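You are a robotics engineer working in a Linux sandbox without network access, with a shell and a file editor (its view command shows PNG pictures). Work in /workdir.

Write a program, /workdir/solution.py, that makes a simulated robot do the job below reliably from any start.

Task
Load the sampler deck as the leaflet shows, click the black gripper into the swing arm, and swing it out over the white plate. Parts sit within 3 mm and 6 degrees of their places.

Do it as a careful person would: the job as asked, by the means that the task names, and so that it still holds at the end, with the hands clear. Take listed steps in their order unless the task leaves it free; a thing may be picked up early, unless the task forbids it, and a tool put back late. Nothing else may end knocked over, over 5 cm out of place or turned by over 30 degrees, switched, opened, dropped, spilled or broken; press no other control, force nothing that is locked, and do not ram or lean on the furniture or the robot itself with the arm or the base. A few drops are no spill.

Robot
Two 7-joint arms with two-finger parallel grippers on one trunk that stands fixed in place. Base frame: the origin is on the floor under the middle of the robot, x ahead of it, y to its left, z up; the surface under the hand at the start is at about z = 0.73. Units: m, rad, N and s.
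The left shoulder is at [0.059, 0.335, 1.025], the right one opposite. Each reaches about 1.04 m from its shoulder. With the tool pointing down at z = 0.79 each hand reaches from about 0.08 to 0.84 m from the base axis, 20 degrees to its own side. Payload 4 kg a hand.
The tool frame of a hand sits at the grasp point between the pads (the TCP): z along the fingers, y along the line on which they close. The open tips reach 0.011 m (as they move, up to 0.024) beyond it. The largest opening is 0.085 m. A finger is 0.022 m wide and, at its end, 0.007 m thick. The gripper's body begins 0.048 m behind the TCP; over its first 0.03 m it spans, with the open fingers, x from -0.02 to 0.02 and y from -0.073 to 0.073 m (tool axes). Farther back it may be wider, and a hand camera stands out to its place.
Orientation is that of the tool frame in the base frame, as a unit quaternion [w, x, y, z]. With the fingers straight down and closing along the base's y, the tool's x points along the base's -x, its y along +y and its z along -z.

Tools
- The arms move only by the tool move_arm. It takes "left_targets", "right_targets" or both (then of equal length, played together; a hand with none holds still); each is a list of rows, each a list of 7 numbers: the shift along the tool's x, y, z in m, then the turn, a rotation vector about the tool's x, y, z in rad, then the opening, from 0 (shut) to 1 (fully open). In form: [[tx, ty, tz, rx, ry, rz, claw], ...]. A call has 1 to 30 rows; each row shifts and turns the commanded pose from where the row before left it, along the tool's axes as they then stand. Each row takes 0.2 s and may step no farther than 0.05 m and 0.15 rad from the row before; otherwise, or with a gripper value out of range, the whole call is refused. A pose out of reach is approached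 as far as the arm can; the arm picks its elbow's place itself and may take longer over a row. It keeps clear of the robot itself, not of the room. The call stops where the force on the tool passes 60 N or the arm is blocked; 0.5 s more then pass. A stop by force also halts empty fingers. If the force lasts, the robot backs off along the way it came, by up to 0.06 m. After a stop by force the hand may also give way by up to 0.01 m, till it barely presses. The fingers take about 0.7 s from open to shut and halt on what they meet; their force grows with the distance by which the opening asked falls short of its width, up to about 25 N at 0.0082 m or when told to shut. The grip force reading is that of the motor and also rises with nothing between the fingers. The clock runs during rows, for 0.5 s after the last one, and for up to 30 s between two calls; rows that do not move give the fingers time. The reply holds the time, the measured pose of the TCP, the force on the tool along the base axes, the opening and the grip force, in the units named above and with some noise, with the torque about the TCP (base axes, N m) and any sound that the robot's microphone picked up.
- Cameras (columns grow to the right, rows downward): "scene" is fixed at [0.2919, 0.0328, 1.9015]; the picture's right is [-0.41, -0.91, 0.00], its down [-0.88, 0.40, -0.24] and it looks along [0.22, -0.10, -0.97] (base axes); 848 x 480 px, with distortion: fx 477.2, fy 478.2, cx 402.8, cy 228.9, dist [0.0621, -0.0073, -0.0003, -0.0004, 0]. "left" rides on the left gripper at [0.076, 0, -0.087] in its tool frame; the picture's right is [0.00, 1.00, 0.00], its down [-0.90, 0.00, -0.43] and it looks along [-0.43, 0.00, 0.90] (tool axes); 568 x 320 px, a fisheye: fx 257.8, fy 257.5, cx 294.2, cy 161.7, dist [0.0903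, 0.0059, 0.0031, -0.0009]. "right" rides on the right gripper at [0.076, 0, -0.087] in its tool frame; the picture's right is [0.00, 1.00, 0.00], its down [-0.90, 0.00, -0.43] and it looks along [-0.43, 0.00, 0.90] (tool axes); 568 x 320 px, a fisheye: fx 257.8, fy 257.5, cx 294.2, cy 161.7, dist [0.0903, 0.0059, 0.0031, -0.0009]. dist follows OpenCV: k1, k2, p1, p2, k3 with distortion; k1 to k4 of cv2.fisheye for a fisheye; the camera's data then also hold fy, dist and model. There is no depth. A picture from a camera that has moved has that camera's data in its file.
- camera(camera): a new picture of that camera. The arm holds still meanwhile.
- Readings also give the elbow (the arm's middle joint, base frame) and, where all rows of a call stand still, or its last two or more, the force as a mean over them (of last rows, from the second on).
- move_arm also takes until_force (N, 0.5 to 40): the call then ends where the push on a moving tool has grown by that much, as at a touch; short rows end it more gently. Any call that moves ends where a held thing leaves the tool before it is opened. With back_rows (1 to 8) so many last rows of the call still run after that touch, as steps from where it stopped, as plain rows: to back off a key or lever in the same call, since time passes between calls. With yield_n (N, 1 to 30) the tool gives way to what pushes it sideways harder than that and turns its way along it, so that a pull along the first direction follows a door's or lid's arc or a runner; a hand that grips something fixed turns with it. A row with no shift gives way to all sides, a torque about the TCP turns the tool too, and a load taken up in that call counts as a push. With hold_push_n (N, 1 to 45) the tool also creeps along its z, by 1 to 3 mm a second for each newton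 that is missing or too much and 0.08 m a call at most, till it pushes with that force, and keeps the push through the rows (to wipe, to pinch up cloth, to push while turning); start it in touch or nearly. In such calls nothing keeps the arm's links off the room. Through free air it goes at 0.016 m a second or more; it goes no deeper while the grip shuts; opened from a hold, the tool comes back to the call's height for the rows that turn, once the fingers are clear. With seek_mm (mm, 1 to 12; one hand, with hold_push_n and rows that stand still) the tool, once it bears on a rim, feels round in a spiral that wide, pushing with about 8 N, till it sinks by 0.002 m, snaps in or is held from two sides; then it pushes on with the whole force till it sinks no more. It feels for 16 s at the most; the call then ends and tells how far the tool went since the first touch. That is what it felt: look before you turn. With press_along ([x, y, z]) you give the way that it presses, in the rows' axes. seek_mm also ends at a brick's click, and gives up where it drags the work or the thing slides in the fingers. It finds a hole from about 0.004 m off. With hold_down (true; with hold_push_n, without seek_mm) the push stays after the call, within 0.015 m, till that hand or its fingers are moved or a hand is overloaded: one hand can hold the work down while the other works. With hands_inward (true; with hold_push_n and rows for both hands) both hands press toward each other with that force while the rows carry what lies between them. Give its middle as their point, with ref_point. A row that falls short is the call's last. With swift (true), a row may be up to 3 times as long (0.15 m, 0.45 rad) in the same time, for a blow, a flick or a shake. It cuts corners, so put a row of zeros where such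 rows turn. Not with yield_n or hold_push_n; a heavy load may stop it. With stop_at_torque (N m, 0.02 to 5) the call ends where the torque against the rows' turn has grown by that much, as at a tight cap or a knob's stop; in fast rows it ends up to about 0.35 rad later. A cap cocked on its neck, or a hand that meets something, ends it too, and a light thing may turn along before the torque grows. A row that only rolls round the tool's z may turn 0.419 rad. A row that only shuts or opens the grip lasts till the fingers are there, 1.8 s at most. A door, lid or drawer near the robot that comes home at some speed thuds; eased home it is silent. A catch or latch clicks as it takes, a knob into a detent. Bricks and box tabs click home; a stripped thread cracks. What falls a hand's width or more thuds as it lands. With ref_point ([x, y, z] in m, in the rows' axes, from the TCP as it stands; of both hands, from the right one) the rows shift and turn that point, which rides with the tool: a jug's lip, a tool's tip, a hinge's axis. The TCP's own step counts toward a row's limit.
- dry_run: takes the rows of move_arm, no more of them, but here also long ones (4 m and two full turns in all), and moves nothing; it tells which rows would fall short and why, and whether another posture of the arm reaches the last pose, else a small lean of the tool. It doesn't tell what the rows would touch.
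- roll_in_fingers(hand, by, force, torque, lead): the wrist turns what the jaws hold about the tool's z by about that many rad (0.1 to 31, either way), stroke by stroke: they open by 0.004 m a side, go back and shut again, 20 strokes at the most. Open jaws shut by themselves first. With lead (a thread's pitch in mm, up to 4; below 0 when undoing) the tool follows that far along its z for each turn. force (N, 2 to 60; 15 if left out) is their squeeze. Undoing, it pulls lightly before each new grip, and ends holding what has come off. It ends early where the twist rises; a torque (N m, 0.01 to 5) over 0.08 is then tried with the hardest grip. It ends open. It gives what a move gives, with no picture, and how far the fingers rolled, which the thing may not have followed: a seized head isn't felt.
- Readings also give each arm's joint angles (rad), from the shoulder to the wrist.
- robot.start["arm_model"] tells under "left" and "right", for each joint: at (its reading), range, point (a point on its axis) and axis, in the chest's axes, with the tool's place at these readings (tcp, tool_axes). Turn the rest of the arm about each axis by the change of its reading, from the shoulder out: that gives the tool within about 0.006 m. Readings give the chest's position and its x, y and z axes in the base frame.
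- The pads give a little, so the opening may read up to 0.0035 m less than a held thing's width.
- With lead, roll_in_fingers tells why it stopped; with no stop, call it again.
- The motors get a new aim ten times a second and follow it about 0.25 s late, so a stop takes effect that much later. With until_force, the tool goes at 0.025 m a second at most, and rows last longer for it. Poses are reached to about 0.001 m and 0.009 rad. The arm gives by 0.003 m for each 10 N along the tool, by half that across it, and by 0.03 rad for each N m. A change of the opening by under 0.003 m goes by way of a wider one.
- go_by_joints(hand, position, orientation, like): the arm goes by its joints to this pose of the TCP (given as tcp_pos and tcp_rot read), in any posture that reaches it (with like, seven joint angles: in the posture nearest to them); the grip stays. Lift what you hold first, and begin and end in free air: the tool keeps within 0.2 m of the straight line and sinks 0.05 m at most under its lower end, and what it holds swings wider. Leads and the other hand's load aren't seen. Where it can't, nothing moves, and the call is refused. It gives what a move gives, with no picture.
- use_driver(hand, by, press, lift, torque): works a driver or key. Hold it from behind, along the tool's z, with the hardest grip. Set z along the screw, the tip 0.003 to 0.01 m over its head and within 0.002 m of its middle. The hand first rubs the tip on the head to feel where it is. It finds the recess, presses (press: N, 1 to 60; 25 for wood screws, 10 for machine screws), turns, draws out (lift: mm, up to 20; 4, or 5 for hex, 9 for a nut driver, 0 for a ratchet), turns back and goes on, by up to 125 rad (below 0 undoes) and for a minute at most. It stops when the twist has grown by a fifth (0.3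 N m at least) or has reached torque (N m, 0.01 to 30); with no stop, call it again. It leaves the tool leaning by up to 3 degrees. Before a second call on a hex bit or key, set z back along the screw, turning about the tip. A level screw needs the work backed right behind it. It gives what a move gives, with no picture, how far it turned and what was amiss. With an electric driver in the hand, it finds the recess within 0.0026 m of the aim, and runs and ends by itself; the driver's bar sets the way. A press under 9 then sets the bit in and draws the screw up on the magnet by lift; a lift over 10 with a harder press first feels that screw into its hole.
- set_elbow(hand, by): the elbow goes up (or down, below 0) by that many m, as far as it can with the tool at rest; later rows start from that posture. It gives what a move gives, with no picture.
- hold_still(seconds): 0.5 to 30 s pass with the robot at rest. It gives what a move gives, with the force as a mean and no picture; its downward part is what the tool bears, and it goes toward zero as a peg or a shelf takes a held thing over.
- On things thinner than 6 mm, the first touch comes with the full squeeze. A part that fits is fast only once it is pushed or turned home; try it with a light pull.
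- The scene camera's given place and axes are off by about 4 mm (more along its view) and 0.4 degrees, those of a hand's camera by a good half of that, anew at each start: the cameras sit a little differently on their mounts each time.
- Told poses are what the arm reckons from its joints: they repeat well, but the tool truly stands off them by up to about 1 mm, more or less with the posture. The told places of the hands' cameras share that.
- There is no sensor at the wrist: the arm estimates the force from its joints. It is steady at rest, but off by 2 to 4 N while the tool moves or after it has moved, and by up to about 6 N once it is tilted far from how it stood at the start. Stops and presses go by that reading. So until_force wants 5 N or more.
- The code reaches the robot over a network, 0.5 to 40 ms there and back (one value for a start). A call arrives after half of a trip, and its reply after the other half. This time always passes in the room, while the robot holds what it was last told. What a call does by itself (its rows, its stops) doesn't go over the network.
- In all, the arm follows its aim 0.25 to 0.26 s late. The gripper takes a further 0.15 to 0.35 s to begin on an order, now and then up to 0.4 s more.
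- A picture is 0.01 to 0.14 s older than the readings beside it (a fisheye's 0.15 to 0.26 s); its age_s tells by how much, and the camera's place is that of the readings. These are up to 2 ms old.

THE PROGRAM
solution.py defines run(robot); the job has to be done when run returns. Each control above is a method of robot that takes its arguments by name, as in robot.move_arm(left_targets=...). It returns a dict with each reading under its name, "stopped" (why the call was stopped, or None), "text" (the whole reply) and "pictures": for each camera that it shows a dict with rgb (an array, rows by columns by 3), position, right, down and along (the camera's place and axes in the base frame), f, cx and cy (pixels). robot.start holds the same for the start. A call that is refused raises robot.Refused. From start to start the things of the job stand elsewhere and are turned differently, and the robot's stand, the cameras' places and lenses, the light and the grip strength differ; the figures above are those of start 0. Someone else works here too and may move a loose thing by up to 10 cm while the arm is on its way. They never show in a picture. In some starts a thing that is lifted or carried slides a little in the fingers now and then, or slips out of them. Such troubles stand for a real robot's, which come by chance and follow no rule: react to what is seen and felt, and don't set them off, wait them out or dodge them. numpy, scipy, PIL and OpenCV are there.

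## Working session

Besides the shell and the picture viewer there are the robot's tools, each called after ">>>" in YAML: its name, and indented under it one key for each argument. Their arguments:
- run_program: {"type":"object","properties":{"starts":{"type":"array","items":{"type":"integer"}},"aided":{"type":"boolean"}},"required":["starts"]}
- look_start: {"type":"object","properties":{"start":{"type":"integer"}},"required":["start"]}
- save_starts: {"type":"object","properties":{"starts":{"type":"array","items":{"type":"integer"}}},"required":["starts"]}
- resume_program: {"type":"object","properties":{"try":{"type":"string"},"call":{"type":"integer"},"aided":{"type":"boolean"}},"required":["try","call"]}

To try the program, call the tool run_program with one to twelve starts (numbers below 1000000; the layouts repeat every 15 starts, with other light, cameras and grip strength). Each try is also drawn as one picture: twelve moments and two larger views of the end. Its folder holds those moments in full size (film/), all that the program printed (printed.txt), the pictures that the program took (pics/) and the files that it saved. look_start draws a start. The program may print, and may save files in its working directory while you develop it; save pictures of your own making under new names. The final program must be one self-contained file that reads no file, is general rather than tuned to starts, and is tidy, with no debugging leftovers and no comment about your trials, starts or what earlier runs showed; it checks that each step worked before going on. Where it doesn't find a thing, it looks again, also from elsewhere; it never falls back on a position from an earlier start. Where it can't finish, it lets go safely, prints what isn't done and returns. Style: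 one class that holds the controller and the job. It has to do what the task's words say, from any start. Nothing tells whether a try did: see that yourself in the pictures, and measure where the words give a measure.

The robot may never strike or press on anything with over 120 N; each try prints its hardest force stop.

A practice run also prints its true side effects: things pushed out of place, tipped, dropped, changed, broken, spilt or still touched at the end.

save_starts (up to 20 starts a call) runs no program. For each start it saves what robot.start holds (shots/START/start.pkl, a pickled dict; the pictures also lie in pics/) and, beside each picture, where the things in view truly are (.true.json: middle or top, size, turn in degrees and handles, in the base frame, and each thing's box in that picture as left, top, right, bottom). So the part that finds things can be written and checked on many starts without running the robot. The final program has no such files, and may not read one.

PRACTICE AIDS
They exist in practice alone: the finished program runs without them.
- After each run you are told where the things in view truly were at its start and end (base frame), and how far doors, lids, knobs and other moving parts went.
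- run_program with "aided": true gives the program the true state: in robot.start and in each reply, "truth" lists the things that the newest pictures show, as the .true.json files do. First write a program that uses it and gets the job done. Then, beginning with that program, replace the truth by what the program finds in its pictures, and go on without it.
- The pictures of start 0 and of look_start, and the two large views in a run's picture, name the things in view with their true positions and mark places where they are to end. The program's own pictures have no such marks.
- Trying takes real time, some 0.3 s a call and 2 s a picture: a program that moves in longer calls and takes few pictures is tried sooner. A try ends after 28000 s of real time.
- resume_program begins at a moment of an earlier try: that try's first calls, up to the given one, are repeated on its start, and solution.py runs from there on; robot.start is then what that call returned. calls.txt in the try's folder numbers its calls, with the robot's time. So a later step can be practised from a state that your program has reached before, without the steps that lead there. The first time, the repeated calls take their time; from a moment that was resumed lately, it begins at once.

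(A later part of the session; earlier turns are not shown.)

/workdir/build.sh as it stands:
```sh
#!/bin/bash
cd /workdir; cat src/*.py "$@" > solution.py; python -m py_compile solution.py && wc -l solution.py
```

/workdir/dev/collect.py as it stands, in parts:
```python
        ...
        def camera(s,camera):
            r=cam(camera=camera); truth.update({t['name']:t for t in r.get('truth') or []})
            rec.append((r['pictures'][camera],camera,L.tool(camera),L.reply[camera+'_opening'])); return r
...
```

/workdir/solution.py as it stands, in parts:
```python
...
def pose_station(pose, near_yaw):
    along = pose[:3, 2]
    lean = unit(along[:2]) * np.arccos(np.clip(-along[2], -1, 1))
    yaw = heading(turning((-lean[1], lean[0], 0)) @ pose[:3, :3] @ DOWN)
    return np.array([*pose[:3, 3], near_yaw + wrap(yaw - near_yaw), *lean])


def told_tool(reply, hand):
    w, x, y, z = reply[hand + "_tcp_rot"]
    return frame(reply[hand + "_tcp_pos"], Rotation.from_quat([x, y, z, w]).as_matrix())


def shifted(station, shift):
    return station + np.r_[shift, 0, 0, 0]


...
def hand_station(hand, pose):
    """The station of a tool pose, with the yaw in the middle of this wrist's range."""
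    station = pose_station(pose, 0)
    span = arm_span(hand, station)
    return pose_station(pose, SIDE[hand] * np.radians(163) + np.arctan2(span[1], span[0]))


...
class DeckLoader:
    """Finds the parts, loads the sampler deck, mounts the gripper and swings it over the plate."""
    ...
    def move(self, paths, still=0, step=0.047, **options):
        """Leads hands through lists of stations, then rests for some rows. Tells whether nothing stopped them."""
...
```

```bash
cd /workdir && cat src/30_vision.py src/35_search.py
```

```text
# ---------------------------------------------------------------- pictures

def make_view(picture, hand=None, tool=None, opening=OPEN):
    """A picture with its camera; told is the camera's pose as reported, pose the one after calibration."""
    u, _, v = np.linalg.svd(np.c_[picture["right"], picture["down"], picture["along"]])
    told = frame(picture["position"], u @ v)
    view = Record(hand=hand, tool=tool, told=told, pose=told, fisheye=picture["model"] == "fisheye",
                  focal=np.array([picture["f"], picture["fy"]]), centre=np.array([picture["cx"], picture["cy"]]),
                  dist=np.array(picture["dist"], float), rgb=np.asarray(picture["rgb"], np.uint8))
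    view.image = cv2.GaussianBlur(view.rgb.astype(np.float32), (0, 0), 0.6)
    blind = (cv2.blur(view.rgb.max(2), (5, 5)) < 3).astype(np.uint8)
    if hand:
        for piece in finger_outlines(opening):
            pixels = project(view, apply(tool, piece)).round().astype(np.int32)
            cv2.fillConvexPoly(blind, cv2.convexHull(pixels), 1)
    blind[[0, -1]] = 1
    blind[:, [0, -1]] = 1
    view.clear = cv2.dilate(blind, np.ones((7, 7), np.uint8)) == 0
    return view


def project(view, points, pose=None):
    pose = view.pose if pose is None else pose
    q = (np.asarray(points, float) - pose[:3, 3]) @ pose[:3, :3]
    radius = np.hypot(q[..., 0], q[..., 1]) + 1e-12
    angle = np.minimum(np.arctan2(radius, q[..., 2]), 1.5)
    k = view.dist
    if view.fisheye:
        s = angle * angle
        bent = angle * (1 + s * (k[0] + s * (k[1] + s * (k[2] + s * k[3]))))
    else:
        slope = np.minimum(np.tan(angle), 1.6)
        bent = slope * (1 + slope ** 2 * (k[0] + slope ** 2 * k[1]))
    return q[..., :2] * (bent / radius)[..., None] * view.focal + view.centre


def in_sight(view, pixels):
    height, width = view.clear.shape
    column = np.clip(pixels[..., 0].round(), 0, width - 1).astype(int)
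    row = np.clip(pixels[..., 1].round(), 0, height - 1).astype(int)
    return view.clear[row, column]


def lookup(image, pixels):
    """The image's values at sub-pixel places, given as rows of places."""
    pixels = pixels.astype(np.float32)
    return cv2.remap(image, pixels[..., 0], pixels[..., 1], cv2.INTER_LINEAR, borderMode=cv2.BORDER_REPLICATE)


def unobstructed(view, points, solids):
    """Which of the points none of the solids hides."""
    eye = view.pose[:3, 3]
    low, high = np.r_[points, [eye]].min(0), np.r_[points, [eye]].max(0)
    between = [solid for solid in solids if (solid.corners.min(0) < high).all() and (solid.corners.max(0) > low).all()]
    return ~hidden(points, eye, between, -0.001)


def match_edges(view, model, pose, reach, others=()):
    """For each visible point on the model's edges, the picture's edge within reach pixels across it."""
    eye = apply(inverse(pose), view.pose[:3, 3])
    rows = model.edges
    sight = unit(eye - rows[:, :3])
    front_a, front_b = (rows[:, 6:9] * sight).sum(1) > 0, (rows[:, 9:12] * sight).sum(1) > 0
    index = np.flatnonzero(np.where(rows[:, 15] > 0, front_a | front_b, front_a ^ front_b))
    index = index[in_sight(view, project(view, apply(pose, rows[index, :3])))]
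    index = index[~hidden(rows[index, :3], eye, model.solids)]
    index = index[unobstructed(view, apply(pose, rows[index, :3]), others)]
    if len(index) < 4:
        return None
    rows = rows[index]
    pixels = project(view, apply(pose, rows[:, :3]))
    along = unit(project(view, apply(pose, rows[:, :3] + 1e-3 * rows[:, 3:6])) - pixels)
    across = along[:, ::-1] * (1, -1)
    across *= np.where(((project(view, apply(pose, rows[:, 12:15])) - pixels) * across).sum(1) > 0, -1, 1)[:, None]
    steps = np.arange(-int(2 * reach) - 2, int(2 * reach) + 3) / 2
    line = pixels[:, None] + steps[:, None] * across[:, None]
    profile = sum(lookup(view.image, line + shift * along[:, None]) for shift in (-1, 0, 1)) / 3
    slope = (profile[:, 2:] - profile[:, :-2]) / (profile[:, 1:-1].mean(2, keepdims=True) + 60) * 180
    strength = np.linalg.norm(slope, axis=2) * (slope.sum(2) * rows[:, 16:17] >= 0)
    before, here, after = strength[:, :-2], strength[:, 1:-1], strength[:, 2:]
    steps = steps[2:-2]
    merit = np.sqrt(here) * (here >= before) * (here > after) * np.exp(-(steps / reach) ** 2)
    each, best = np.arange(len(rows)), merit.argmax(1)
    before, here, after = before[each, best], here[each, best], after[each, best]
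    offset = steps[best] + 0.25 * np.clip((after - before) / (2 * here - before - after + 1e-6), -1, 1)
    weight = np.clip((here - 3) / 12, 0, 1) * (merit[each, best] > 0)
    return Record(view=view, index=index, points=rows[:, :3], across=across, offset=offset, weight=weight,
                  target=pixels + offset[:, None] * across)


def edge_errors(match, pose, camera=None):
    return ((project(match.view, apply(pose, match.points), camera) - match.target) * match.across).sum(1)


def robust_solve(errors, weight, start, sigma, scale, rounds=3):
    """Least squares that discounts errors over scale pixels; sigma is each unknown's prior spread about 0."""
    x = start.copy()
    for _ in range(rounds):
        error = errors(x)
        slopes = np.array([(errors(x + 1e-5 * step) - error) / 1e-5 for step in np.eye(len(x))]).T
        trust = weight / (1 + (error / scale) ** 2) ** 2 / PIXEL_NOISE ** 2
        normal = slopes.T @ (slopes * trust[:, None]) + np.diag(sigma ** -2.0)
        x -= np.linalg.solve(normal, slopes.T @ (trust * error) + x / sigma ** 2)
    return x


def fit_pose(views, model, pose, freedom, reaches=(6, 4, 2.5, 1.5), others=(), axes=None):
    """Moves a model till its edges lie on the pictures' edges.

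    freedom is how far it may be off along and about each of the axes (0: held); these are the base's
    axes through the model's origin unless given. The result tells the share of edges that agree.
    """
    axes = frame(pose[:3, 3]) if axes is None else axes
    local = inverse(axes) @ pose
    sigma = np.array(freedom, float)
    free = sigma > 0

    def posed(x):
        full = np.zeros(6)
        full[free] = x
        return axes @ frame(full[:3], full[3:]) @ local

    def errors(x):
        trial = posed(x)
        return np.concatenate([edge_errors(match, trial) for match in matches])

    x = np.zeros(free.sum())
    for reach in reaches:
        matches = [m for m in (match_edges(view, model, posed(x), reach, others) for view in views) if m]
        if not matches:
            return Record(pose=pose, agreement=0.0, count=0)
        weight = np.concatenate([match.weight for match in matches])
        x = robust_solve(errors, weight, x, sigma[free], 0.6 * reach)
    return Record(pose=posed(x), agreement=float(np.mean(weight * np.exp(-(errors(x) / 0.9) ** 2))), count=len(weight))




def edge_directions(views, xs, ys, height):
    """The pictures' edges laid on a level grid, as complex numbers of twice their direction, averaged."""
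    points = np.stack([*np.meshgrid(xs, ys), np.full((len(ys), len(xs)), height)], -1)
    total, seen = np.zeros(points.shape[:2], complex), np.zeros(points.shape[:2])
    for view in views:
        pixels = project(view, points)
        sight = view.pose[:3, 3] - points
        weight = in_sight(view, pixels) * (unit(sight)[..., 2].clip(0) * 0.3 / np.linalg.norm(sight, axis=-1)) ** 2
        level = np.log(lookup(view.image, pixels) + 40)
        slope = cv2.Sobel(level, -1, 1, 0) + 1j * cv2.Sobel(level, -1, 0, 1)
        doubled = (slope ** 2).sum(2)
        total += weight * doubled / (np.abs(doubled) + 0.25)
        seen += weight
    return total / (seen + 0.15)


def search(views, model, rest, centre, span, yaws, count, cell=0.002):
    """Poses on the table, best first, where the pictures show edges like the model's seen from above."""
    xs, ys = (np.arange(c - s, c + s, cell) for c, s in zip(centre, span))
    rows = model.edges
    up = rest[2, :3]
    front_a, front_b = rows[:, 6:9] @ up > 0.01, rows[:, 9:12] @ up > 0.01
    rows = rows[np.where(rows[:, 15] > 0, front_a | front_b, front_a ^ front_b) & (np.abs(rows[:, 3:6] @ up) < 0.3)]
    rows = rows[~hidden(rows[:, :3], 10 * up, model.solids)]
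    points, tangents = apply(rest, rows[:, :3]), rows[:, 3:6] @ rest[:3, :3].T
    places, normals = points[:, 0] + 1j * points[:, 1], 1j * tangents[:, 0] - tangents[:, 1]
    levels = (points[:, 2] / 0.004).round()
    layers = [levels == level for level in np.unique(levels) if np.mean(levels == level) > 0.08]
    size = [cv2.getOptimalDFTSize(len(axis) + int(np.abs(places).max() / cell)) for axis in (ys, xs)]
    blur = np.exp(-12 * (np.fft.fftfreq(size[0])[:, None] ** 2 + np.fft.fftfreq(size[1]) ** 2))
    spectra = [fft2(edge_directions(views, xs, ys, TABLE + points[layer, 2].mean()), size) * blur for layer in layers]
    scores = []
    for yaw in yaws:
        turned = places * np.exp(1j * yaw) / cell
        product = 0
        for layer, spectrum in zip(layers, spectra):
            kernel = np.zeros(size, np.complex64)
            np.add.at(kernel, (turned[layer].imag.round().astype(int), turned[layer].real.round().astype(int)),
                      (normals[layer] * np.exp(1j * yaw)) ** 2)
            product = product + spectrum * fft2(kernel).conj()
        scores.append(ifft2(product).real[:len(ys), :len(xs)] / len(places))
    best, which = np.max(scores, 0).astype(np.float32), np.argmax(scores, 0)
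    peaks = np.argwhere((best == cv2.dilate(best, np.ones((7, 7), np.uint8))) & (best > 0.04))
    peaks = sorted(peaks, key=lambda peak: -best[tuple(peak)])[:count]
    return [Record(pose=flat(xs[j], ys[i], TABLE, yaws[which[i, j]]) @ rest, score=best[i, j]) for i, j in peaks]


def white_balance(views, points):
    """The colour cast of a camera, taken from the grey table at the given points."""
    pixels = [project(view, points) for view in views]
    colours = np.concatenate([lookup(view.image, p[None])[0][in_sight(view, p)] for view, p in zip(views, pixels)])
    return np.median(colours / colours.mean(1, keepdims=True), 0)


def colour_share(views, part, pose, others=()):
    """How much of a part's painted piece has the part's hue in the pictures; what glare has paled counts half."""
    if part.hue is None:
        return 1.0
    points = apply(pose, part.core)
    others = [*others, *placed_solids(part.model, pose)[:-1]]
    matches = []
    for view in views:
        pixels = project(view, points)
        colours = np.float32(lookup(view.image, pixels[None]) / view.white / 255)
        hue, saturation, value = cv2.cvtColor(colours, cv2.COLOR_RGB2HSV)[0].T
        paled = (value > 0.85) & (saturation > 0.04)
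        alike = (np.abs(wrap(hue - part.hue, 360)) < 17) * np.where(saturation > part.saturation, 1, paled / 2)
        matches += list(alike[in_sight(view, pixels) & unobstructed(view, points, others)])
    return (sum(matches) + 1) / (len(matches) + 2)


def nearest_views(views, pose, count=4):
    views = [view for view in views if in_sight(view, project(view, pose[:3, 3] + 0.02 * CORNERS)).any()]
    return sorted(views, key=lambda view: np.linalg.norm(view.pose[:3, 3] - pose[:3, 3]))[:count]


def judged(views, part, fit, others):
    """Adds the merit of a part's fit: how well its edges and its colour agree, and how much of it shows."""
    fit.merit = fit.agreement * colour_share(views, part, fit.pose, others) ** 0.5 * min(fit.count / 25, 1)
    return fit


def best_of(fits):
    return max(fits, key=lambda fit: fit.merit, default=Record(merit=0.0))


def has_room(part, pose, solids):
    """Tells whether a part could be at a pose without reaching into other things."""
    core, outline = (gaps(apply(pose, points), solids, 0.001).min() for points in (part.core, part.points))
    return core > 0 and outline > -0.005


def locate(views, part, centre, span, others, rest=np.eye(4)):
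    """The best fit of a part that rests on the table within span of the centre, clear of the other solids."""
    alike = len(part.turns) if abs(rest[2, 2]) > 0.99 else 1
    yaws = [0] if alike > 2 else np.radians(np.arange(0, 360 / alike, 4))
    fits = []
    for guess in search(views, part.model, rest, centre, span, yaws, 40):
        near = nearest_views(views, guess.pose)
        if has_room(part, guess.pose, others) and colour_share(near, part, guess.pose, others) > 0.3:
            fit = fit_pose(near, part.model, guess.pose, (0.004, 0.004, 0, 0, 0, 0.05 * (len(yaws) > 1)), (3, 2, 1.5), others)
            fits.append(judged(near, part, fit, others))
        if len(fits) == 5:
            break
    return best_of(fits)


def fit_close(view, part, pose, others):
    """Fits a part that rests within a few millimetres of a pose."""
    freedom = (0.003, 0.003, 0, 0, 0, 0.03 * (not part.round or not stands(pose)))
    fits = (fit_pose([view], part.model, flat(*shift) @ pose, freedom, (4, 2.5, 1.5), others) for shift in 0.0025 * NUDGES[:5])
    return best_of(judged([view], part, fit, others) for fit in fits)


def is_gone(view, part, pose, others):
    """Tells whether a picture shows a place clearly, and no part there."""
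    points = apply(pose, part.points)
    shown = np.mean(in_sight(view, project(view, points)) & unobstructed(view, points, others))
    near = np.linalg.norm((pose - view.pose)[:3, 3]) < 0.42
    return near and shown > 0.7 and fit_close(view, part, pose, others).merit < FAINT


def fit_held(view, part, grip, hold, freedom, reaches, drop=0.0, pitch=0.0):
    """Fits a part that is in the fingers, after it has sunk and turned there by so much.

    hold is the tool's pose in the part's frame. freedom is given along and about these axes: level across the
    fingers, the line on which they close, upward.
    """
    pose = view.tool @ inverse(hold)
    axes = frame((pose @ grip.aim)[:3, 3], level_axes(view.tool[:3, 1]))
    pose = axes @ frame((0, 0, -drop), (0, pitch, 0)) @ inverse(axes) @ pose
    fit = judged([view], part, fit_pose([view], part.model, pose, freedom, reaches, axes=axes), ())
    fit.hold = inverse(fit.pose) @ view.tool
    return fit


def fit_gripped(view, part, grip, hold, pose):
    """Fits a part that the fingers have just centred where it rests at a pose; hold is the grip as it was planned."""
    miss = inverse(pose @ hold) @ view.tool
    hold = hold @ frame(miss[:3, 3] * (1, 0, 1), turn_of(miss) * (0, 1, 0))
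    return fit_held(view, part, grip, hold, (0.0015, 0.001, 0.0006, 0.004, 0.007, 0.006), (4, 2.5, 1.5))


def follow_held(view, load):
    """Fits a carried part anew: as it sat before, unless the picture speaks clearly for a slide in the fingers."""
    def slid(drop, pitch=0.0):
        freedom = (0.0008, 0.0003, 0.001, 0.002, 0.018, 0.002) if pitch else (0.0002, 0.0003, 0.0004, 0.003, 0.002, 0.003)
        return fit_held(view, load.part, load.grip, load.hold, freedom, (4 if pitch else 2.5, 1.5), drop, pitch)

    best = slid(0)
    sunk = best_of(slid(drop) for drop in np.arange(0.0015, 0.027, 0.0012))
    if sunk.merit > best.merit + 0.1:
        best = sunk
    if load.may_turn and best.merit < 0.85 * load.merit:
        turned = best_of(slid(drop, side * pitch) for drop in (0, 0.003, 0.006, 0.01, 0.014)
                         for pitch in (0.04, 0.08, 0.13, 0.19, 0.26, 0.35, 0.45) for side in (1, -1))
        if turned.merit > 1.3 * best.merit:
            best = turned
    return best


def fit_resting(views, part, pose, others, tilt=0.03):
    """Fits a part near a pose, free to lie a little high or aslant."""
    yaw = tilt * (not part.round or not stands(pose))
    return judged(views, part, fit_pose(views, part.model, pose, (0.002, 0.002, 0.002, tilt, tilt, yaw), (5, 3, 1.5), others), others)


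def resting_ways(part):
    """Poses in which a part can rest on a level ground, upright first; its weight is taken to lie in its middle."""
    middle = part.points.mean(0)
    if part.round:
        ups = [(0, 1, 0), (0, 0, -1)]
    else:
        planes = ConvexHull(part.model.corners).equations
        feet = middle - (planes @ np.r_[middle, 1])[:, None] * planes[:, :3]
        ups = -planes[(feet @ planes[:, :3].T + planes[:, 3]).max(1) < 1e-6, :3]
    rests = [np.eye(4)]
    for up in ups:
        if all((rest @ flat(0, 0, 0, turn))[2, :3] @ up < 0.98 for rest in rests for turn in part.turns):
            axis = unit(np.cross(up, (0, 0, 1))) if up[2] > -0.999 else np.eye(3)[0]
            pose = frame(rotation=axis * np.arccos(np.clip(up[2], -1, 1)))
            rests.append(moved(pose, -np.r_[apply(pose, middle)[:2], apply(pose, part.model.corners)[:, 2].min()]))
    return rests


def stands(pose):
    return pose[2, 2] > 0.9


def facing(part, pose, goal):
    """Of the poses in which a part looks the same, the one nearest to the goal."""
    turn = heading(inverse(pose) @ goal)
    return pose @ flat(0, 0, 0, turn - (0 if part.round else wrap(turn, 2 * np.pi / len(part.turns))))


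def misplacement(part, pose, goal):
    """How far the farthest corner of a part is from where it belongs."""
    return np.linalg.norm(apply(facing(part, pose, goal), part.points) - apply(goal, part.points), axis=1).max()
```

```bash
cd /workdir && cat src/40_plan.py src/10_geom.py | head -520
```

```text
# ---------------------------------------------------------------- planning

def hold_pose(grip, lean):
    """The tool's pose in a part's frame; a lean above 0 raises the camera's side."""
    to_tips = (grip.depth - 0.012 * abs(np.sin(lean))) / np.cos(lean)
    return grip.aim @ frame(rotation=(0, lean + np.pi, 0)) @ frame((0, 0, to_tips - tip_reach(grip.width)))


def toppled_grips(part, pose):
    """Grips for a part that doesn't stand upright, by those of its handles that lie about level."""
    ground = apply(pose, part.model.corners)[:, 2].min()
    grips = []
    for place in part.handles:
        point, across = apply(pose, place.point), pose[:3, :3] @ place.axis
        room = point[2] - ground - 0.002 - abs(across[2]) * (place.width / 2 + 0.012)
        if abs(across[2]) < 0.65 and room > 0.003:
            grips += [Record(width=place.width, aim=inverse(pose) @ frame(point, level_axes(side * across)), depth=depth,
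                             cost=(0.016 - depth) * 60, leans=np.radians((*LEANS, -LEANS[-1])))
                      for side in (1, -1) for depth in {min(room, 0.016), min(room, 0.009)}]
    return grips


def hand_station(hand, pose):
    """The station of a tool pose, with the yaw in the middle of this wrist's range."""
    station = pose_station(pose, 0)
    span = arm_span(hand, station)
    return pose_station(pose, SIDE[hand] * np.radians(163) + np.arctan2(span[1], span[0]))


def backed(pose, distance=STANDOFF):
    return pose @ frame((0, 0, -distance))


def crowding(poses, opening, solids):
    """A cost for how near the hand comes to things at some poses; endless if it touches."""
    points = hand_points(round(opening, 3))
    nearest = gaps(np.concatenate([apply(pose, points) for pose in poses]), solids, 0.018)
    return np.inf if nearest.min() < 0.0015 else (((0.018 - nearest) / 0.014) ** 3).sum()


def reach_cost(hand, poses):
    worst = 0.0
    for pose in poses:
        worst = max(worst, strain(hand, hand_station(hand, pose)))
        if worst > 1:
            return np.inf
    return worst ** 2


def best_end(part, poses, hold, width, solids, hands):
    """For each of the hands that can, the best way to take or leave a part at one of the poses."""
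    best = {hand: Record(cost=np.inf) for hand in hands}
    for pose in poses if hands else ():
        for turn in part.turns if abs(pose[2, 2]) > 0.9 or not part.round else [0]:
            tool = pose @ flat(0, 0, 0, turn) @ hold
            if tool[2, 2] > -0.35:
                continue
            raised = moved(tool, (0, 0, part.depth + HOVER))
            costs = {hand: reach_cost(hand, [tool, raised, backed(tool)]) for hand in hands}
            if not any(costs[hand] < best[hand].cost for hand in hands):
                continue
            sweep, own = [tool, backed(tool, STANDOFF / 2), backed(tool)], placed_solids(part.model, pose)
            tight, opening = min((crowding(sweep + [raised], opening, solids) + crowding(sweep, opening, own), opening)
                                 for opening in width + np.array([0.016, 0.009, 0.006]))
            for hand in hands:
                if costs[hand] + tight < best[hand].cost:
                    best[hand] = Record(cost=costs[hand] + tight, pose=pose, turn=flat(0, 0, 0, turn), opening=opening)
    return {hand: end for hand, end in best.items() if end.cost < np.inf}


def best_transfer(part, start, goals, solids, handicap):
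    """The best way for one hand to bring a part from its pose to one of the goals, if there is any."""
    options = [(grip.cost + 2 * lean ** 2 + 0.3 * max(-lean, 0), grip, lean)
               for grip in (part.grips if stands(start) else toppled_grips(part, start)) for lean in grip.leans]
    best = Record(cost=np.inf, hand=None, final=False)
    for extra, grip, lean in sorted(options, key=lambda option: option[0]):
        hold = hold_pose(grip, lean)
        if extra + 0.6 > best.cost:
            break
        if all((goal @ flat(0, 0, 0, turn) @ hold)[2, 2] > -0.35 for goal in goals[:1] for turn in part.turns):
            continue
        takes = best_end(part, [start], hold, grip.width, solids, SIDE)
        for hand, leave in best_end(part, goals, hold, grip.width, solids, takes).items():
            cost = takes[hand].cost + leave.cost + extra + handicap[hand]
            if cost < best.cost:
                best = Record(hand=hand, grip=grip, hold=hold, take=takes[hand], leave=leave, cost=cost, final=False)
    return best


def free_spots(part, deck, solids, rest=np.eye(4), yaws=(0, 45, -45)):
    """Poses for a part on open parts of the table, where both hands or one can work at ease; the best come first."""
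    def room(pose, limit):
        return gaps(apply(pose, part.points[::2]) + (0, 0, 0.005), solids, limit).min()

    spots = [deck @ flat(x, y) for x in np.arange(-0.26, 0.11, 0.03) for y in np.arange(-0.39, 0.40, 0.03)]
    rated = [(room(spot @ rest, 0.07), spot) for spot in spots]
    chosen = []
    for gap, spot in sorted(rated, key=lambda pair: np.hypot(pair[1][0, 3] - 0.5, pair[1][1, 3] / 2) - 5 * pair[0]):
        if gap > 0.015 and all(np.linalg.norm((spot - other)[:3, 3]) > 0.1 for other in chosen):
            chosen.append(spot)
    yaws = [0] if part.round and stands(rest) else np.radians(yaws)
    poses = [spot @ flat(0, 0, 0, yaw) @ rest for spot in chosen[:5] for yaw in yaws]
    return [pose for pose in poses if room(pose, 0.02) > 0.01]


def plan_transfer(part, start, goal, deck, solids, handicap):
    """A transfer straight to the goal or, where that is awkward, to a free spot from which it goes better."""
    room = solids + [TABLE_TOP]
    best = best_transfer(part, start, [goal], room, handicap)
    best.final = True
    for spot in free_spots(part, deck, solids) if best.cost > AWKWARD else ():
        if not best.final and np.linalg.norm((spot - best.leave.pose)[:3, 3]) > 0.01:
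            break
        first = best_transfer(part, start, [spot], room, handicap)
        if first.cost + 1 < best.cost:
            first.cost += 1 + max(best_transfer(part, spot, [goal], room, handicap).cost - 4, 0)
            best = min(best, first, key=lambda plan: plan.cost)
    return best


def way_up(part, pose):
    """The shortest series of ways to rest that leads from a toppled part's pose to upright, one grip for each turn."""
    def one_grip(a, b):
        """Tells whether the hand can come from one direction that is steep enough in both poses."""
        ups = np.array([a[2, :3], b[2, :3]])
        pairs = [ups - np.outer(ups @ place.axis, place.axis) for place in part.handles]
        return any((pair @ unit(unit(pair).sum(0))).min() > 0.55 for pair in pairs)

    upright, *rests = resting_ways(part)
    own = max(rests, key=lambda rest: max((rest @ flat(0, 0, 0, turn))[2, :3] @ pose[2, :3] for turn in part.turns))
    ways = [[own, *between, upright] for count in range(3) for between in permutations(rests, count)]
    return min((way for way in ways if all(map(one_grip, way, way[1:]))), default=[],
               key=lambda way: (len(way), max(-a[2, :3] @ b[2, :3] for a, b in zip(way, way[1:]))))


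def plan_raising(part, start, deck, solids, handicap):
    """A transfer that turns a toppled part toward upright or, failing that, lays it where that can be done."""
    room, way = solids + [TABLE_TOP], way_up(part, start)
    spots = [free_spots(part, deck, solids, rest, range(0, 360, 45)) for rest in way[:3]]
    for index in (1, 0) if way else ():
        plan = best_transfer(part, start, spots[index], room, handicap)
        if plan.hand and stands(way[index]):
            return plan
        for pose in spots[index] if plan.hand else ():
            if best_transfer(part, pose, spots[index + 1][:16], room, handicap).hand:
                plan = best_transfer(part, start, [pose], room, handicap)
                if plan.hand:
                    return plan
    return Record(hand=None)


def plan_press(pose, solids, handicap):
    """The best hand and its tool's pose for pressing on the gripper, with the finger tips' lowest edge over its peg."""
    options = []
    for turn in np.arange(4) * np.pi / 2:
        for lean in np.radians(LEANS[:7]):
            hold = (flat(PEG[0], 0, PEG_ARM_TOP + 0.004, turn) @ frame(rotation=(0, lean + np.pi, 0))
                    @ frame((0.011 * np.sign(lean), 0, -tip_reach(0))))
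            options += [Record(hand=hand, tool=pose @ hold, cost=end.cost + 4 * lean ** 2 + handicap[hand])
                        for hand, end in best_end(PARTS["black gripper"], [pose], hold, 0, solids, SIDE).items()]
    return min(options, key=lambda option: option.cost, default=None)


def plan_swing(arm, angle, solids, carried, handicap):
    """The best hand and its tool's poses for turning the swing arm by its beam through an angle."""
    options = []
    for grip in BEAM_GRIPS:
        for lean in grip.leans:
            poses = [arm @ flat(0, 0, 0, turn) @ hold_pose(grip, lean) for turn in np.linspace(0, angle, 19)]
            ends = [backed(poses[0]), backed(poses[-1])]
            cost = crowding(poses[::3] + ends, BEAM_OPENING, solids) + crowding([poses[0], ends[0]], BEAM_OPENING, carried)
            for hand in SIDE:
                yaws = [hand_station(hand, pose)[3] for pose in (poses[0], poses[-1])]
                if abs(yaws[1] - yaws[0]) < np.pi:
                    options.append(Record(hand=hand, poses=poses,
                                          cost=cost + 2 * lean ** 2 + reach_cost(hand, poses) + handicap[hand]))
    return min(options, key=lambda option: option.cost)


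def route(hand, start, goal, points, solids, height):
    """Stations from start to goal that are safe for the points of the tool and its load, crossing near a height."""
    known = {}

    def clearance(a, b):
        key = a.tobytes() + b.tobytes()
        if key not in known:
            stations = [a, *interpolate([a, b], 0.012, 0.09)]
            reachable = max(strain(hand, station) for station in stations) <= max(1.1, strain(hand, start))
            swept = np.concatenate([apply(station_pose(station), points) for station in stations])
            gap = gaps(swept, solids, CLEARANCE).min() if reachable else -2
            known[key] = gap - (gap < 0.0005)
        return known[key]

    def way_out(station, aside, level):
        stations = [station] if aside is None else [station, within_reach(hand, shifted(station, (*aside, 0.008)))]
        return stations + [within_reach(hand, shifted(stations[-1], (0, 0, max(level - stations[-1][2], 0))))]

    def crossing(a, b):
        """Straight across, or in a bow where that would come too near the shoulder."""
        middle = (a + b) / 2
        return [a, b] if clearance(a, b) > -2 else [a, np.r_[max(middle[0], 0.47), middle[1:]], b]

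    def slack(stations, wanted):
        """By how much a stretch keeps more distance than is wanted."""
        return min(map(clearance, stations, stations[1:])) - wanted + 0.002

    asides = [(size * np.cos(angle), size * np.sin(angle)) for size in (0.035, 0.08) for angle in np.arange(8) * np.pi / 4]
    asides += [(-0.14, 0), (-0.22, 0)]
    pairs = [(None, None), *((a, None) for a in asides), *((None, a) for a in asides), ((-0.08, 0),) * 2, ((-0.2, 0),) * 2]
    levels = min(start[2], goal[2]) + np.arange(0, 0.22, 0.025)
    options = sorted(((abs(level - height) + sum(np.hypot(*aside) + 0.05 for aside in pair if aside), level, pair)
                      for level in levels for pair in pairs), key=lambda option: option[0])
    best, best_slack = None, -np.inf
    for _, level, pair in options:
        out, back = (way_out(end, aside, level) for end, aside in zip((start, goal), pair))
        margin = min(slack(end, clearance(end[0], end[0])) for end in (out, back))
        if margin > best_slack:
            across = crossing(out[-1], back[-1])
            margin = min(margin, slack(across, CLEARANCE))
            if margin > best_slack:
                best, best_slack = out[1:] + across[1:-1] + back[::-1], margin
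        if best_slack >= 0:
            break
    return best if best_slack > -0.5 else None
# ---------------------------------------------------------------- geometry

def unit(v):
    return v / (np.linalg.norm(v, axis=-1, keepdims=True) + 1e-12)


def turning(vector):
    """The rotation matrix of a rotation vector."""
    return cv2.Rodrigues(np.array(vector, float))[0]


def turn_of(pose):
    """The rotation vector of a pose."""
    return Rotation.from_matrix(pose[:3, :3]).as_rotvec()


def frame(position=(0, 0, 0), rotation=(0, 0, 0)):
    """A 4 x 4 pose from a position and a rotation vector or matrix."""
    pose = np.eye(4)
    pose[:3, :3] = rotation if np.ndim(rotation) == 2 else turning(rotation)
    pose[:3, 3] = position
    return pose


def flat(x, y, z=0.0, yaw=0.0):
    return frame((x, y, z), (0, 0, yaw))


def moved(pose, shift):
    return frame(pose[:3, 3] + shift, pose[:3, :3])


def apply(pose, points):
    return np.asarray(points, float) @ pose[:3, :3].T + pose[:3, 3]


def heading(pose):
    return np.arctan2(pose[1, 0], pose[0, 0])


def level_axes(across):
    """Axes with y along a line on which fingers close, x level and z upward."""
    x = unit(np.cross(across, (0, 0, 1)))
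    return np.c_[x, across, np.cross(x, across)]


def pose_distance(a, b):
    """How far two poses are apart, with a turn counted by its sweep at 0.1 m."""
    return np.linalg.norm((a - b)[:3, 3]) + 0.1 * np.linalg.norm(turn_of(inverse(a) @ b))


def wrap(angle, period=2 * np.pi):
    return (angle + period / 2) % period - period / 2


def rectangle(dx, dy, x=0.0, y=0.0):
    return np.array([[1, -1], [1, 1], [-1, 1], [-1, -1]]) * (dx / 2, dy / 2) + (x, y)


def bevelled(dx, dy, bevel):
    """A rectangle with its corners cut off."""
    return np.stack([rectangle(dx, dy) - np.sign(rectangle(dx, dy)) * np.array(cuts) * bevel
                     for cuts in ([(1, 0), (0, 1)] * 2, [(0, 1), (1, 0)] * 2)], 1).reshape(-1, 2)


def circle(diameter, x=0.0, y=0.0, corners=24):
    angle = np.arange(corners) * 2 * np.pi / corners
    radius = diameter / (1 + np.cos(np.pi / corners))
    return radius * np.c_[np.cos(angle), np.sin(angle)] + (x, y)


def sample_edges(start, end, face_a, face_b, crease, inner, tone):
    """Points along edges; a row holds point, tangent, both faces' normals, a point inside, crease, tone."""
    rows = []
    for a, b, fa, fb, sharp in zip(start, end, face_a, face_b, crease):
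        count = max(1, int(np.linalg.norm(b - a) / 0.0037))
        for t in (np.arange(count) + 0.5) / count:
            rows.append([*(a + t * (b - a)), *unit(b - a), *fa, *fb, *inner, sharp, tone])
    return np.array(rows)


def prism(outline, low, high, pose=np.eye(4), tone=0, creases=True):
    """A convex solid over a counterclockwise outline; tone 1: darker than its ground, -1: brighter."""
    count = len(outline)
    bottom, top = (apply(pose, np.c_[outline, np.full(count, z)]) for z in (low, high))
    up = np.tile(pose[:3, 2], (count, 1))
    walls = unit(np.cross(np.roll(top, -1, 0) - top, up))
    before = np.roll(walls, 1, 0)
    corners = np.r_[bottom, top]
    edges = sample_edges(np.r_[bottom, top, bottom], np.r_[np.roll(bottom, -1, 0), np.roll(top, -1, 0), top],
                         np.r_[walls, walls, walls], np.r_[-up, up, before],
                         np.r_[np.ones(2 * count), (walls * before).sum(1) < 0.8] * creases, corners.mean(0), tone)
    normals = np.r_[walls, up[:1], -up[:1]]
    planes = np.c_[normals, -(normals * np.r_[top, top[:1], bottom[:1]]).sum(1)]
    return Record(edges=edges, planes=planes, corners=corners)


def mark(outline, height, pose=np.eye(4), tone=0):
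    """A figure on a face: a hole, a screw head, the inside of a rim."""
    line = apply(pose, np.c_[outline, np.full(len(outline), height)])
    up = np.tile(pose[:3, 2], (len(line), 1))
    edges = sample_edges(line, np.roll(line, -1, 0), up, up, np.ones(len(line)), line.mean(0), tone)
    return Record(edges=edges, planes=None, corners=line)


def unseen(solid, below=np.inf):
    """A solid that takes up room but shows no edges below some height."""
    return Record(edges=solid.edges[solid.edges[:, 2] > below], planes=solid.planes, corners=solid.corners)


def shape(*pieces):
    """Solids and marks joined to one rigid thing."""
    solids = [piece for piece in pieces if piece.planes is not None]
    return Record(edges=np.concatenate([piece.edges for piece in pieces]),
                  solids=[piece for piece in solids if np.ptp(piece.corners, axis=0).min() > 0.0065],
                  corners=np.concatenate([piece.corners for piece in solids or pieces]))


def placed_solids(model, pose):
    back = inverse(pose)
    return [Record(planes=solid.planes @ back, corners=apply(pose, solid.corners)) for solid in model.solids]


def scene(things):
    """Pairs of a shape and its pose, joined to one shape in the base frame."""
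    edges = [np.c_[apply(pose, model.edges[:, :3]), (model.edges[:, 3:12].reshape(-1, 3) @ pose[:3, :3].T).reshape(-1, 9),
                   apply(pose, model.edges[:, 12:15]), model.edges[:, 15:]] for model, pose in things]
    return Record(edges=np.concatenate(edges), solids=[solid for thing in things for solid in placed_solids(*thing)])


def gaps(points, solids, limit):
    """For each solid that comes within the limit of the points, how near it comes (below 0: they meet)."""
    low, high = points.min(0), points.max(0)
    result = []
    for solid in solids:
        begin, end = solid.corners.min(0) - limit, solid.corners.max(0) + limit
        if (begin < high).all() and (end > low).all():
            near = points[((points > begin) & (points < end)).all(1)]
            if len(near):
                result.append((near @ solid.planes[:, :3].T + solid.planes[:, 3]).max(1).min())
    return np.array([*result, limit]).clip(None, limit)


def hidden(points, eye, solids, skin=0.0004):
    """Which of the points lie behind one of the solids as seen from the eye."""
    result = np.zeros(len(points), bool)
    for solid in solids:
        depth = points @ solid.planes[:, :3].T + solid.planes[:, 3] + skin
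        rate = (eye - points) @ solid.planes[:, :3].T
        cross = -depth / np.where(np.abs(rate) < 1e-9, 1e-9, rate)
        enter = np.where(rate < 0, cross, 0).max(1).clip(0)
        leave = np.where(rate >= 0, cross, 1).min(1).clip(None, 1)
        result |= enter < leave
    return result
```

```bash
cd /workdir && cat src/15_arm.py; grep -n "^21[5-8] " runs/021_start47/joints.txt | cut -c1-330
```

```text
# ---------------------------------------------------------------- the arms
# A station is a tool pose as [x, y, z, yaw, lean toward x, lean toward y]. The yaw counts on past half a turn, as
# the wrist does; at 0 the hand's camera stands toward the robot.

SIDE = {"left": 1, "right": -1}
OTHER = {"left": "right", "right": "left"}
DOWN = np.diag([-1.0, 1.0, -1.0])
BONES = (0.421, 0.314)


def station_pose(station):
    return frame(station[:3], turning((station[5], -station[4], 0)) @ turning((0, 0, station[3])) @ DOWN)


def pose_station(pose, near_yaw):
    along = pose[:3, 2]
    lean = unit(along[:2]) * np.arccos(np.clip(-along[2], -1, 1))
    yaw = heading(turning((-lean[1], lean[0], 0)) @ pose[:3, :3] @ DOWN)
    return np.array([*pose[:3, 3], near_yaw + wrap(yaw - near_yaw), *lean])


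def told_tool(reply, hand):
    w, x, y, z = reply[hand + "_tcp_rot"]
    return frame(reply[hand + "_tcp_pos"], Rotation.from_quat([x, y, z, w]).as_matrix())


def shifted(station, shift):
    return station + np.r_[shift, 0, 0, 0]


def arm_span(hand, station):
    """The line from the shoulder to the wrist."""
    return apply(station_pose(station), (0, 0, -0.31)) - (0.059, 0.335 * SIDE[hand], 1.025)


def posture(hand, station):
    """The arm with its elbow on top: its length, the upper arm's rise, the wrist's bend downward and its twist."""
    span = arm_span(hand, station)
    length, azimuth = np.linalg.norm(span), np.arctan2(span[1], span[0])
    rise, fall = (np.arccos(np.clip((a * a + length ** 2 - b * b) / (2 * a * length), -1, 1)) for a, b in (BONES, BONES[::-1]))
    elevation = np.arcsin(span[2] / length)
    forearm = turning((0, 0, azimuth)) @ turning((0, np.pi / 2 - elevation + fall, 0))
    x, y, z = forearm.T @ station_pose(station)[:3, :3]
    twist = station[3] - azimuth
    twist += wrap(np.arctan2(-z[1], -z[0]) - twist)
    return Record(length=length, rise=np.degrees(elevation + rise), bend=np.degrees(np.arctan2(x[2], z[2])),
                  twist=np.degrees(SIDE[hand] * twist), elbow=1.025 + BONES[0] * np.sin(elevation + rise))


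def strain(hand, station):
    """How near a station is to the arm's limits and singular postures: 0 at ease, over 1 out of reach."""
    arm = posture(hand, station)
    to_other_shoulder = np.linalg.norm(arm_span(OTHER[hand], station))
    return max(0, (arm.length - 0.66) / 0.06, (0.33 - arm.length) / 0.06, (arm.rise - 72) / 10, (22 - arm.bend) / 16,
               (arm.bend - 95) / 15, (50 - arm.twist) / 40, (arm.twist - 290) / 45, (0.42 - to_other_shoulder) / 0.1)


def within_reach(hand, station):
    """The station, drawn toward the shoulder or pushed from it as far as the arm demands."""
    span = arm_span(hand, station)
    outward = np.r_[unit(span[:2]), 0]
    station = shifted(station, -max(np.linalg.norm(span[:2]) - np.sqrt(0.72 ** 2 - span[2] ** 2), 0) * outward)
    while posture(hand, station).rise > 81.5:
        station = shifted(station, 0.01 * outward)
    return station


def viewpoint(hand, target, distance, yaw, lean_x=0.0, lean_y=0.0):
    """The station from which the hand's camera looks at a point; angles in degrees."""
    station = np.r_[target, np.radians([yaw, lean_x, lean_y])]
    station[:3] = apply(station_pose(station), np.array([0.43, 0, -0.903]) * distance - (0.076, 0, -0.087))
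    return within_reach(hand, station)


def interpolate(stations, step=0.047, turn=0.13):
    """Evenly spaced stations along a path, without its first."""
    result = []
    for a, b in zip(stations, stations[1:]):
        size = max(np.linalg.norm((b - a)[:3]) / step, np.linalg.norm((b - a)[3:]) / turn)
        result += list(np.linspace(a, b, int(np.ceil(size - 0.002)) + 1)[1:])
    return result or [stations[-1]]


def tool_rows(stations, opening):
    """The rows of move_arm that lead from the first station through the others."""
    poses = [station_pose(station) for station in stations]
    steps = [inverse(a) @ b for a, b in zip(poses, poses[1:])]
    return [np.r_[step[:3, 3], turn_of(step), min(opening / OPEN, 1)].tolist() for step in steps]
146:216 move_arm [0.4089, 0.5598, 0.9995] [-0.154, 0.325, 0.585, 1.667, -0.192, 1.203, 0.782] [0.1951, 0.3571, 1.4219] [0.6569, -0.2858, 0.8914] [0.005, 0.817, -0.145, 1.127, 0.119, 1.201, -1.709] [0.366, -0.334, 1.313]
147:217 move_arm [0.409, 0.5598, 0.9995] [-0.154, 0.325, 0.585, 1.667, -0.192, 1.203, 0.782] [0.1951, 0.3571, 1.4219] [0.6575, -0.2861, 0.8828] [0.002, 0.827, -0.145, 1.138, 0.115, 1.18, -1.7] [0.3689, -0.335, 1.3101]
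148:218 move_arm [0.4086, 0.5598, 0.9996] [-0.154, 0.325, 0.585, 1.667, -0.192, 1.203, 0.782] [0.1951, 0.3571, 1.4219] [0.6575, -0.2862, 0.8772] [0.002, 0.831, -0.143, 1.15, 0.113, 1.161, -1.698] [0.3701, -0.3351, 1.3091]
```

```bash
cd /workdir && cp solution.py dev/sol_021.py && cat > dev/exp.py <<'E'

def run(robot):
    d=DeckLoader(robot); h='right'; d.opening[h]=0
    d.station[h]=pose_station(told_tool(robot.start,h),-np.pi)
    d.station[h]=hand_station(h,told_tool(robot.start,h))
    base=d.station[h].copy(); print(np.round(base,4))
    base[:3]=(0.6552,-0.2857,0.8703); base[4:]=0
    def tr():
        r=robot.camera(camera=h); return [(t['centre'],t['yaw'],t['tilt'],t['foot_top_z']) for t in r['truth'] if t['name']=='plate gripper']
    offs=[(0,0),(-1,0),(1,0),(0,1),(0,-1),(-1.5,0),(0,1.5),(0,-1.5),(1.5,0),(-2,0),(0,2),(0,-2),(2,0)]
    for o in offs:
        g=shifted(base,(o[0]/1000,o[1]/1000,0))
        d.move({h:[shifted(g,(0,0,0.021))]},2,0.01)
        d.move({h:[shifted(g,(0,0,0.018))]},2,0.01)
        a=(d.station[h]-base)*1000
        ok=d.move({h:[shifted(g,(0,0,0.006))]},2,step=0.002,until_force=8)
        b=(d.station[h]-base)*1000
        t=tr()
        print(o,ok,np.round(a[:3],1),np.round(b,1),d.reply[h+'_wrist_force'],d.reply[h+'_moment'],t,d.heard)
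        if t[0][2]>2: break
E
./build.sh dev/exp.py
```

```text
1648 solution.py
```

>>> resume_program:
  try: "021_start47"
  call: 216
  aided: true

```text
start 47: the program ran to its end; ended at 431 s after 12 calls; force stops 0; side effects: dk gripper is still touched; picture: runs/022_start47/film.png
truly, at the start (base frame, m): tip rack middle [0.372, -0.025, 0.757], turned -58.0 degrees; tube block middle [0.45, 0.284, 0.745], turned -14.0 degrees; blue trough middle [0.624, 0.201, 0.751], turned 94.0 degrees; orange trough middle [0.359, 0.107, 0.751], turned 99.0 degrees; assay plate middle [0.569, -0.402, 0.739], turned -155.0 degrees; plate cover middle [0.718, -0.366, 0.741], turned 117.0 degrees; dye vial middle [0.601, -0.27, 0.761], turned -124.0 degrees; waste cup middle [0.878, -0.356, 0.757], turned -150.0 degrees; red cryo tube middle [0.619, 0.264, 0.762], turned -170.0 degrees; yellow cryo tube middle [0.669, 0.288, 0.762], turned 115.0 degrees; green cryo tube middle [0.797, 0.356, 0.762], turned -89.0 degrees; purple cryo tube middle [0.447, 0.149, 0.762], turned 66.0 degrees; plate gripper middle [0.468, -0.243, 0.782], turned -142.0 degrees; swing arm middle [0.655, -0.2, 0.849], turned to 0.0 degrees (shut 0.0, open 90.0); cryo tube stand middle [0.74, 0.225, 0.742], turned -90.0 degrees
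truly, at the end (base frame, m): tip rack middle [0.545, 0.075, 0.769], turned 90.0 degrees; tube block middle [0.545, 0.006, 0.757], turned 90.0 degrees; blue trough middle [0.545, -0.049, 0.763], turned -90.0 degrees; orange trough middle [0.545, -0.102, 0.763], turned 90.0 degrees; assay plate middle [0.545, -0.175, 0.751], turned -90.0 degrees; plate cover middle [0.545, -0.174, 0.763], turned 90.0 degrees; dye vial middle [0.647, -0.021, 0.773], turned -153.0 degrees; waste cup middle [0.647, 0.065, 0.77], turned 165.0 degrees; red cryo tube middle [0.505, 0.006, 0.778], turned -170.0 degrees; yellow cryo tube middle [0.532, 0.007, 0.778], turned 115.0 degrees; green cryo tube middle [0.559, 0.006, 0.778], turned -90.0 degrees; purple cryo tube middle [0.586, 0.006, 0.778], turned 6.0 degrees; plate gripper middle [0.656, -0.269, 0.838], turned 91.0 degrees; swing arm middle [0.655, -0.2, 0.849], turned to -0.0 degrees (shut 0.0, open 90.0); green fitting middle [0.398, 0.53, 0.736], turned 0.0 degrees; blue fitting middle [0.361, 0.518, 0.736], turned 0.0 degrees
truly, parts that move: swing arm turns from 0 (shut) to 90 (open) degrees: 0 at the start, 0 to 0.7 on the way, -0 at the end
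[ 6.5710e-01 -2.8570e-01  8.9140e-01 -4.7011e+00  2.9000e-03 -5.6000e-03]
(0, 0) True [-0.3 -0.3 17.9] [ 0.  -0.2  6.2  0.  -1.4  1.4] [0.4, -2.2, -1.5] [0.34, 0.05, 0.07] [([0.655, -0.27, 0.837], 91.0, 0, [0.784, 0.889])] 
(-1, 0) True [-1.3 -0.7 17.8] [-0.4 -0.3  5.5  0.   1.4 -1.4] [0.4, -2.9, -2.6] [0.21, -0.1, 0.0] [([0.654, -0.27, 0.836], 91.0, 0, [0.784, 0.889])] 
(1, 0) True [ 0.9  0.3 18. ] [ 0.8 -0.2  6.4  4.2  2.8  0. ] [-1.8, -3.9, 2.9] [0.39, -0.14, 0.17] [([0.656, -0.269, 0.838], 91.0, 3, [0.784, 0.892])]
```

```bash
cd /workdir && sed -i 's/    offs=.*/    offs=[(-0.5,0),(-1.5,0),(-0.5,-0.8),(-0.5,0.8),(-2.2,0),(-0.5,-1.5),(-0.5,1.5),(-3,0),(-0.5,-2.2),(-0.5,2.2)]/' dev/exp.py && ./build.sh dev/exp.py
```

```text
1648 solution.py
```

>>> resume_program:
  try: "021_start47"
  call: 216
  aided: true

```text
start 47: the program ran to its end; ended at 450 s after 28 calls; force stops 0; side effects: dk gripper is still touched; picture: runs/023_start47/film.png
truly, at the start (base frame, m): tip rack middle [0.372, -0.025, 0.757], turned -58.0 degrees; tube block middle [0.45, 0.284, 0.745], turned -14.0 degrees; blue trough middle [0.624, 0.201, 0.751], turned 94.0 degrees; orange trough middle [0.359, 0.107, 0.751], turned 99.0 degrees; assay plate middle [0.569, -0.402, 0.739], turned -155.0 degrees; plate cover middle [0.718, -0.366, 0.741], turned 117.0 degrees; dye vial middle [0.601, -0.27, 0.761], turned -124.0 degrees; waste cup middle [0.878, -0.356, 0.757], turned -150.0 degrees; red cryo tube middle [0.619, 0.264, 0.762], turned -170.0 degrees; yellow cryo tube middle [0.669, 0.288, 0.762], turned 115.0 degrees; green cryo tube middle [0.797, 0.356, 0.762], turned -89.0 degrees; purple cryo tube middle [0.447, 0.149, 0.762], turned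 66.0 degrees; plate gripper middle [0.468, -0.243, 0.782], turned -142.0 degrees; swing arm middle [0.655, -0.2, 0.849], turned to 0.0 degrees (shut 0.0, open 90.0); cryo tube stand middle [0.74, 0.225, 0.742], turned -90.0 degrees
truly, at the end (base frame, m): tip rack middle [0.545, 0.075, 0.769], turned 90.0 degrees; tube block middle [0.545, 0.006, 0.757], turned 90.0 degrees; blue trough middle [0.545, -0.049, 0.763], turned -90.0 degrees; orange trough middle [0.545, -0.102, 0.763], turned 90.0 degrees; assay plate middle [0.545, -0.175, 0.751], turned -90.0 degrees; plate cover middle [0.545, -0.174, 0.763], turned 90.0 degrees; dye vial middle [0.647, -0.021, 0.773], turned -153.0 degrees; waste cup middle [0.647, 0.065, 0.77], turned 165.0 degrees; red cryo tube middle [0.505, 0.006, 0.778], turned -170.0 degrees; yellow cryo tube middle [0.532, 0.007, 0.778], turned 115.0 degrees; green cryo tube middle [0.559, 0.006, 0.778], turned -90.0 degrees; purple cryo tube middle [0.586, 0.006, 0.778], turned 6.0 degrees; plate gripper middle [0.655, -0.265, 0.844], turned 91.0 degrees; swing arm middle [0.655, -0.2, 0.849], turned to -0.0 degrees (shut 0.0, open 90.0); green fitting middle [0.398, 0.53, 0.736], turned 0.0 degrees; blue fitting middle [0.361, 0.518, 0.736], turned 0.0 degrees
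truly, parts that move: swing arm turns from 0 (shut) to 90 (open) degrees: 0 at the start, 0 to 1.3 on the way, -0 at the end
[ 6.5710e-01 -2.8570e-01  8.9140e-01 -4.7011e+00  2.9000e-03 -5.6000e-03]
(-0.5, 0) True [-0.7  0.6 18.1] [-0.4 -0.3  6.2  0.  -1.4  1.4] [-0.1, -1.3, -1.8] [0.25, -0.01, 0.16] [([0.654, -0.269, 0.837], 91.0, 0, [0.785, 0.889])] 
(-1.5, 0) True [-1.1 -0.2 18.2] [-1.3 -0.2  6.9  0.   4.2  1.4] [0.3, -2.5, 0.2] [0.56, -0.24, 0.01] [([0.654, -0.27, 0.838], 91.0, 0, [0.785, 0.89])] 
(-0.5, -0.8) True [-0.5 -1.5 17.9] [-0.2 -0.3  6.1  2.8 -5.6 -5.7] [-1.0, -2.2, 1.5] [0.45, -0.2, 0.02] [([0.654, -0.27, 0.837], 91.0, 0, [0.785, 0.889])] 
(-0.5, 0.8) True [-0.6  1.1 17.6] [-0.4 -0.3  6.9  1.4  2.8  0. ] [-2.0, -1.1, -1.2] [0.26, -0.33, 0.16] [([0.655, -0.269, 0.838], 91.0, 0, [0.785, 0.89])] 
(-2.2, 0) True [-1.9 -0.3 18.1] [-1.3 -0.2  6.6  0.   2.8  0. ] [1.7, -0.3, -0.1] [0.15, -0.05, -0.1] [([0.654, -0.269, 0.837], 91.0, 1, [0.785, 0.89])] 
(-0.5, -1.5) True [-0.3 -1.4 18.6] [-0.4 -0.6  5.7 -5.7  2.8  0. ] [-1.0, 0.8, -2.8] [0.15, -0.22, 0.09] [([0.655, -0.27, 0.836], 90.0, 1, [0.784, 0.889])] 
(-0.5, 1.5) True [-1.1  1.7 17.8] [ 0.1  1.2  8.9 -4.2 -4.3 12.7] [-0.4, -0.3, 4.3] [0.49, 0.19, 0.03] [([0.655, -0.265, 0.844], 91.0, 10, [0.787, 0.901])]
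```

```bash
cd /workdir && ls runs/023_start47/pics runs/022_start47/pics; cat runs/023_start47/pics/$(ls runs/023_start47/pics | grep json | tail -1); cat runs/023_start47/calls.txt | tail -8
```

```text
runs/022_start47/pics:
255_right.json
255_right.png
259_right.json
259_right.png
263_right.json
263_right.png

runs/023_start47/pics:
255_right.json
255_right.png
259_right.json
259_right.png
263_right.json
263_right.png
267_right.json
267_right.png
272_right.json
272_right.png
276_right.json
276_right.png
280_right.json
280_right.png
{"position": [0.6559, -0.3615, 0.9637], "right": [-1.0, -0.0062, 0.0035], "down": [-0.004, 0.897, 0.442], "along": [-0.0058, 0.442, -0.897], "f": 257.8, "cx": 294.2, "cy": 161.7, "fy": 257.5, "dist": [0.0903, 0.0059, 0.0031, -0.0009], "model": "fisheye", "age_s": 0.254}237 442.1 s move_arm
238 443.2 s move_arm
239 445.6 s move_arm
240 445.6 s camera
241 446.9 s move_arm
242 448.0 s move_arm
243 450.1 s move_arm
244 450.1 s camera
```

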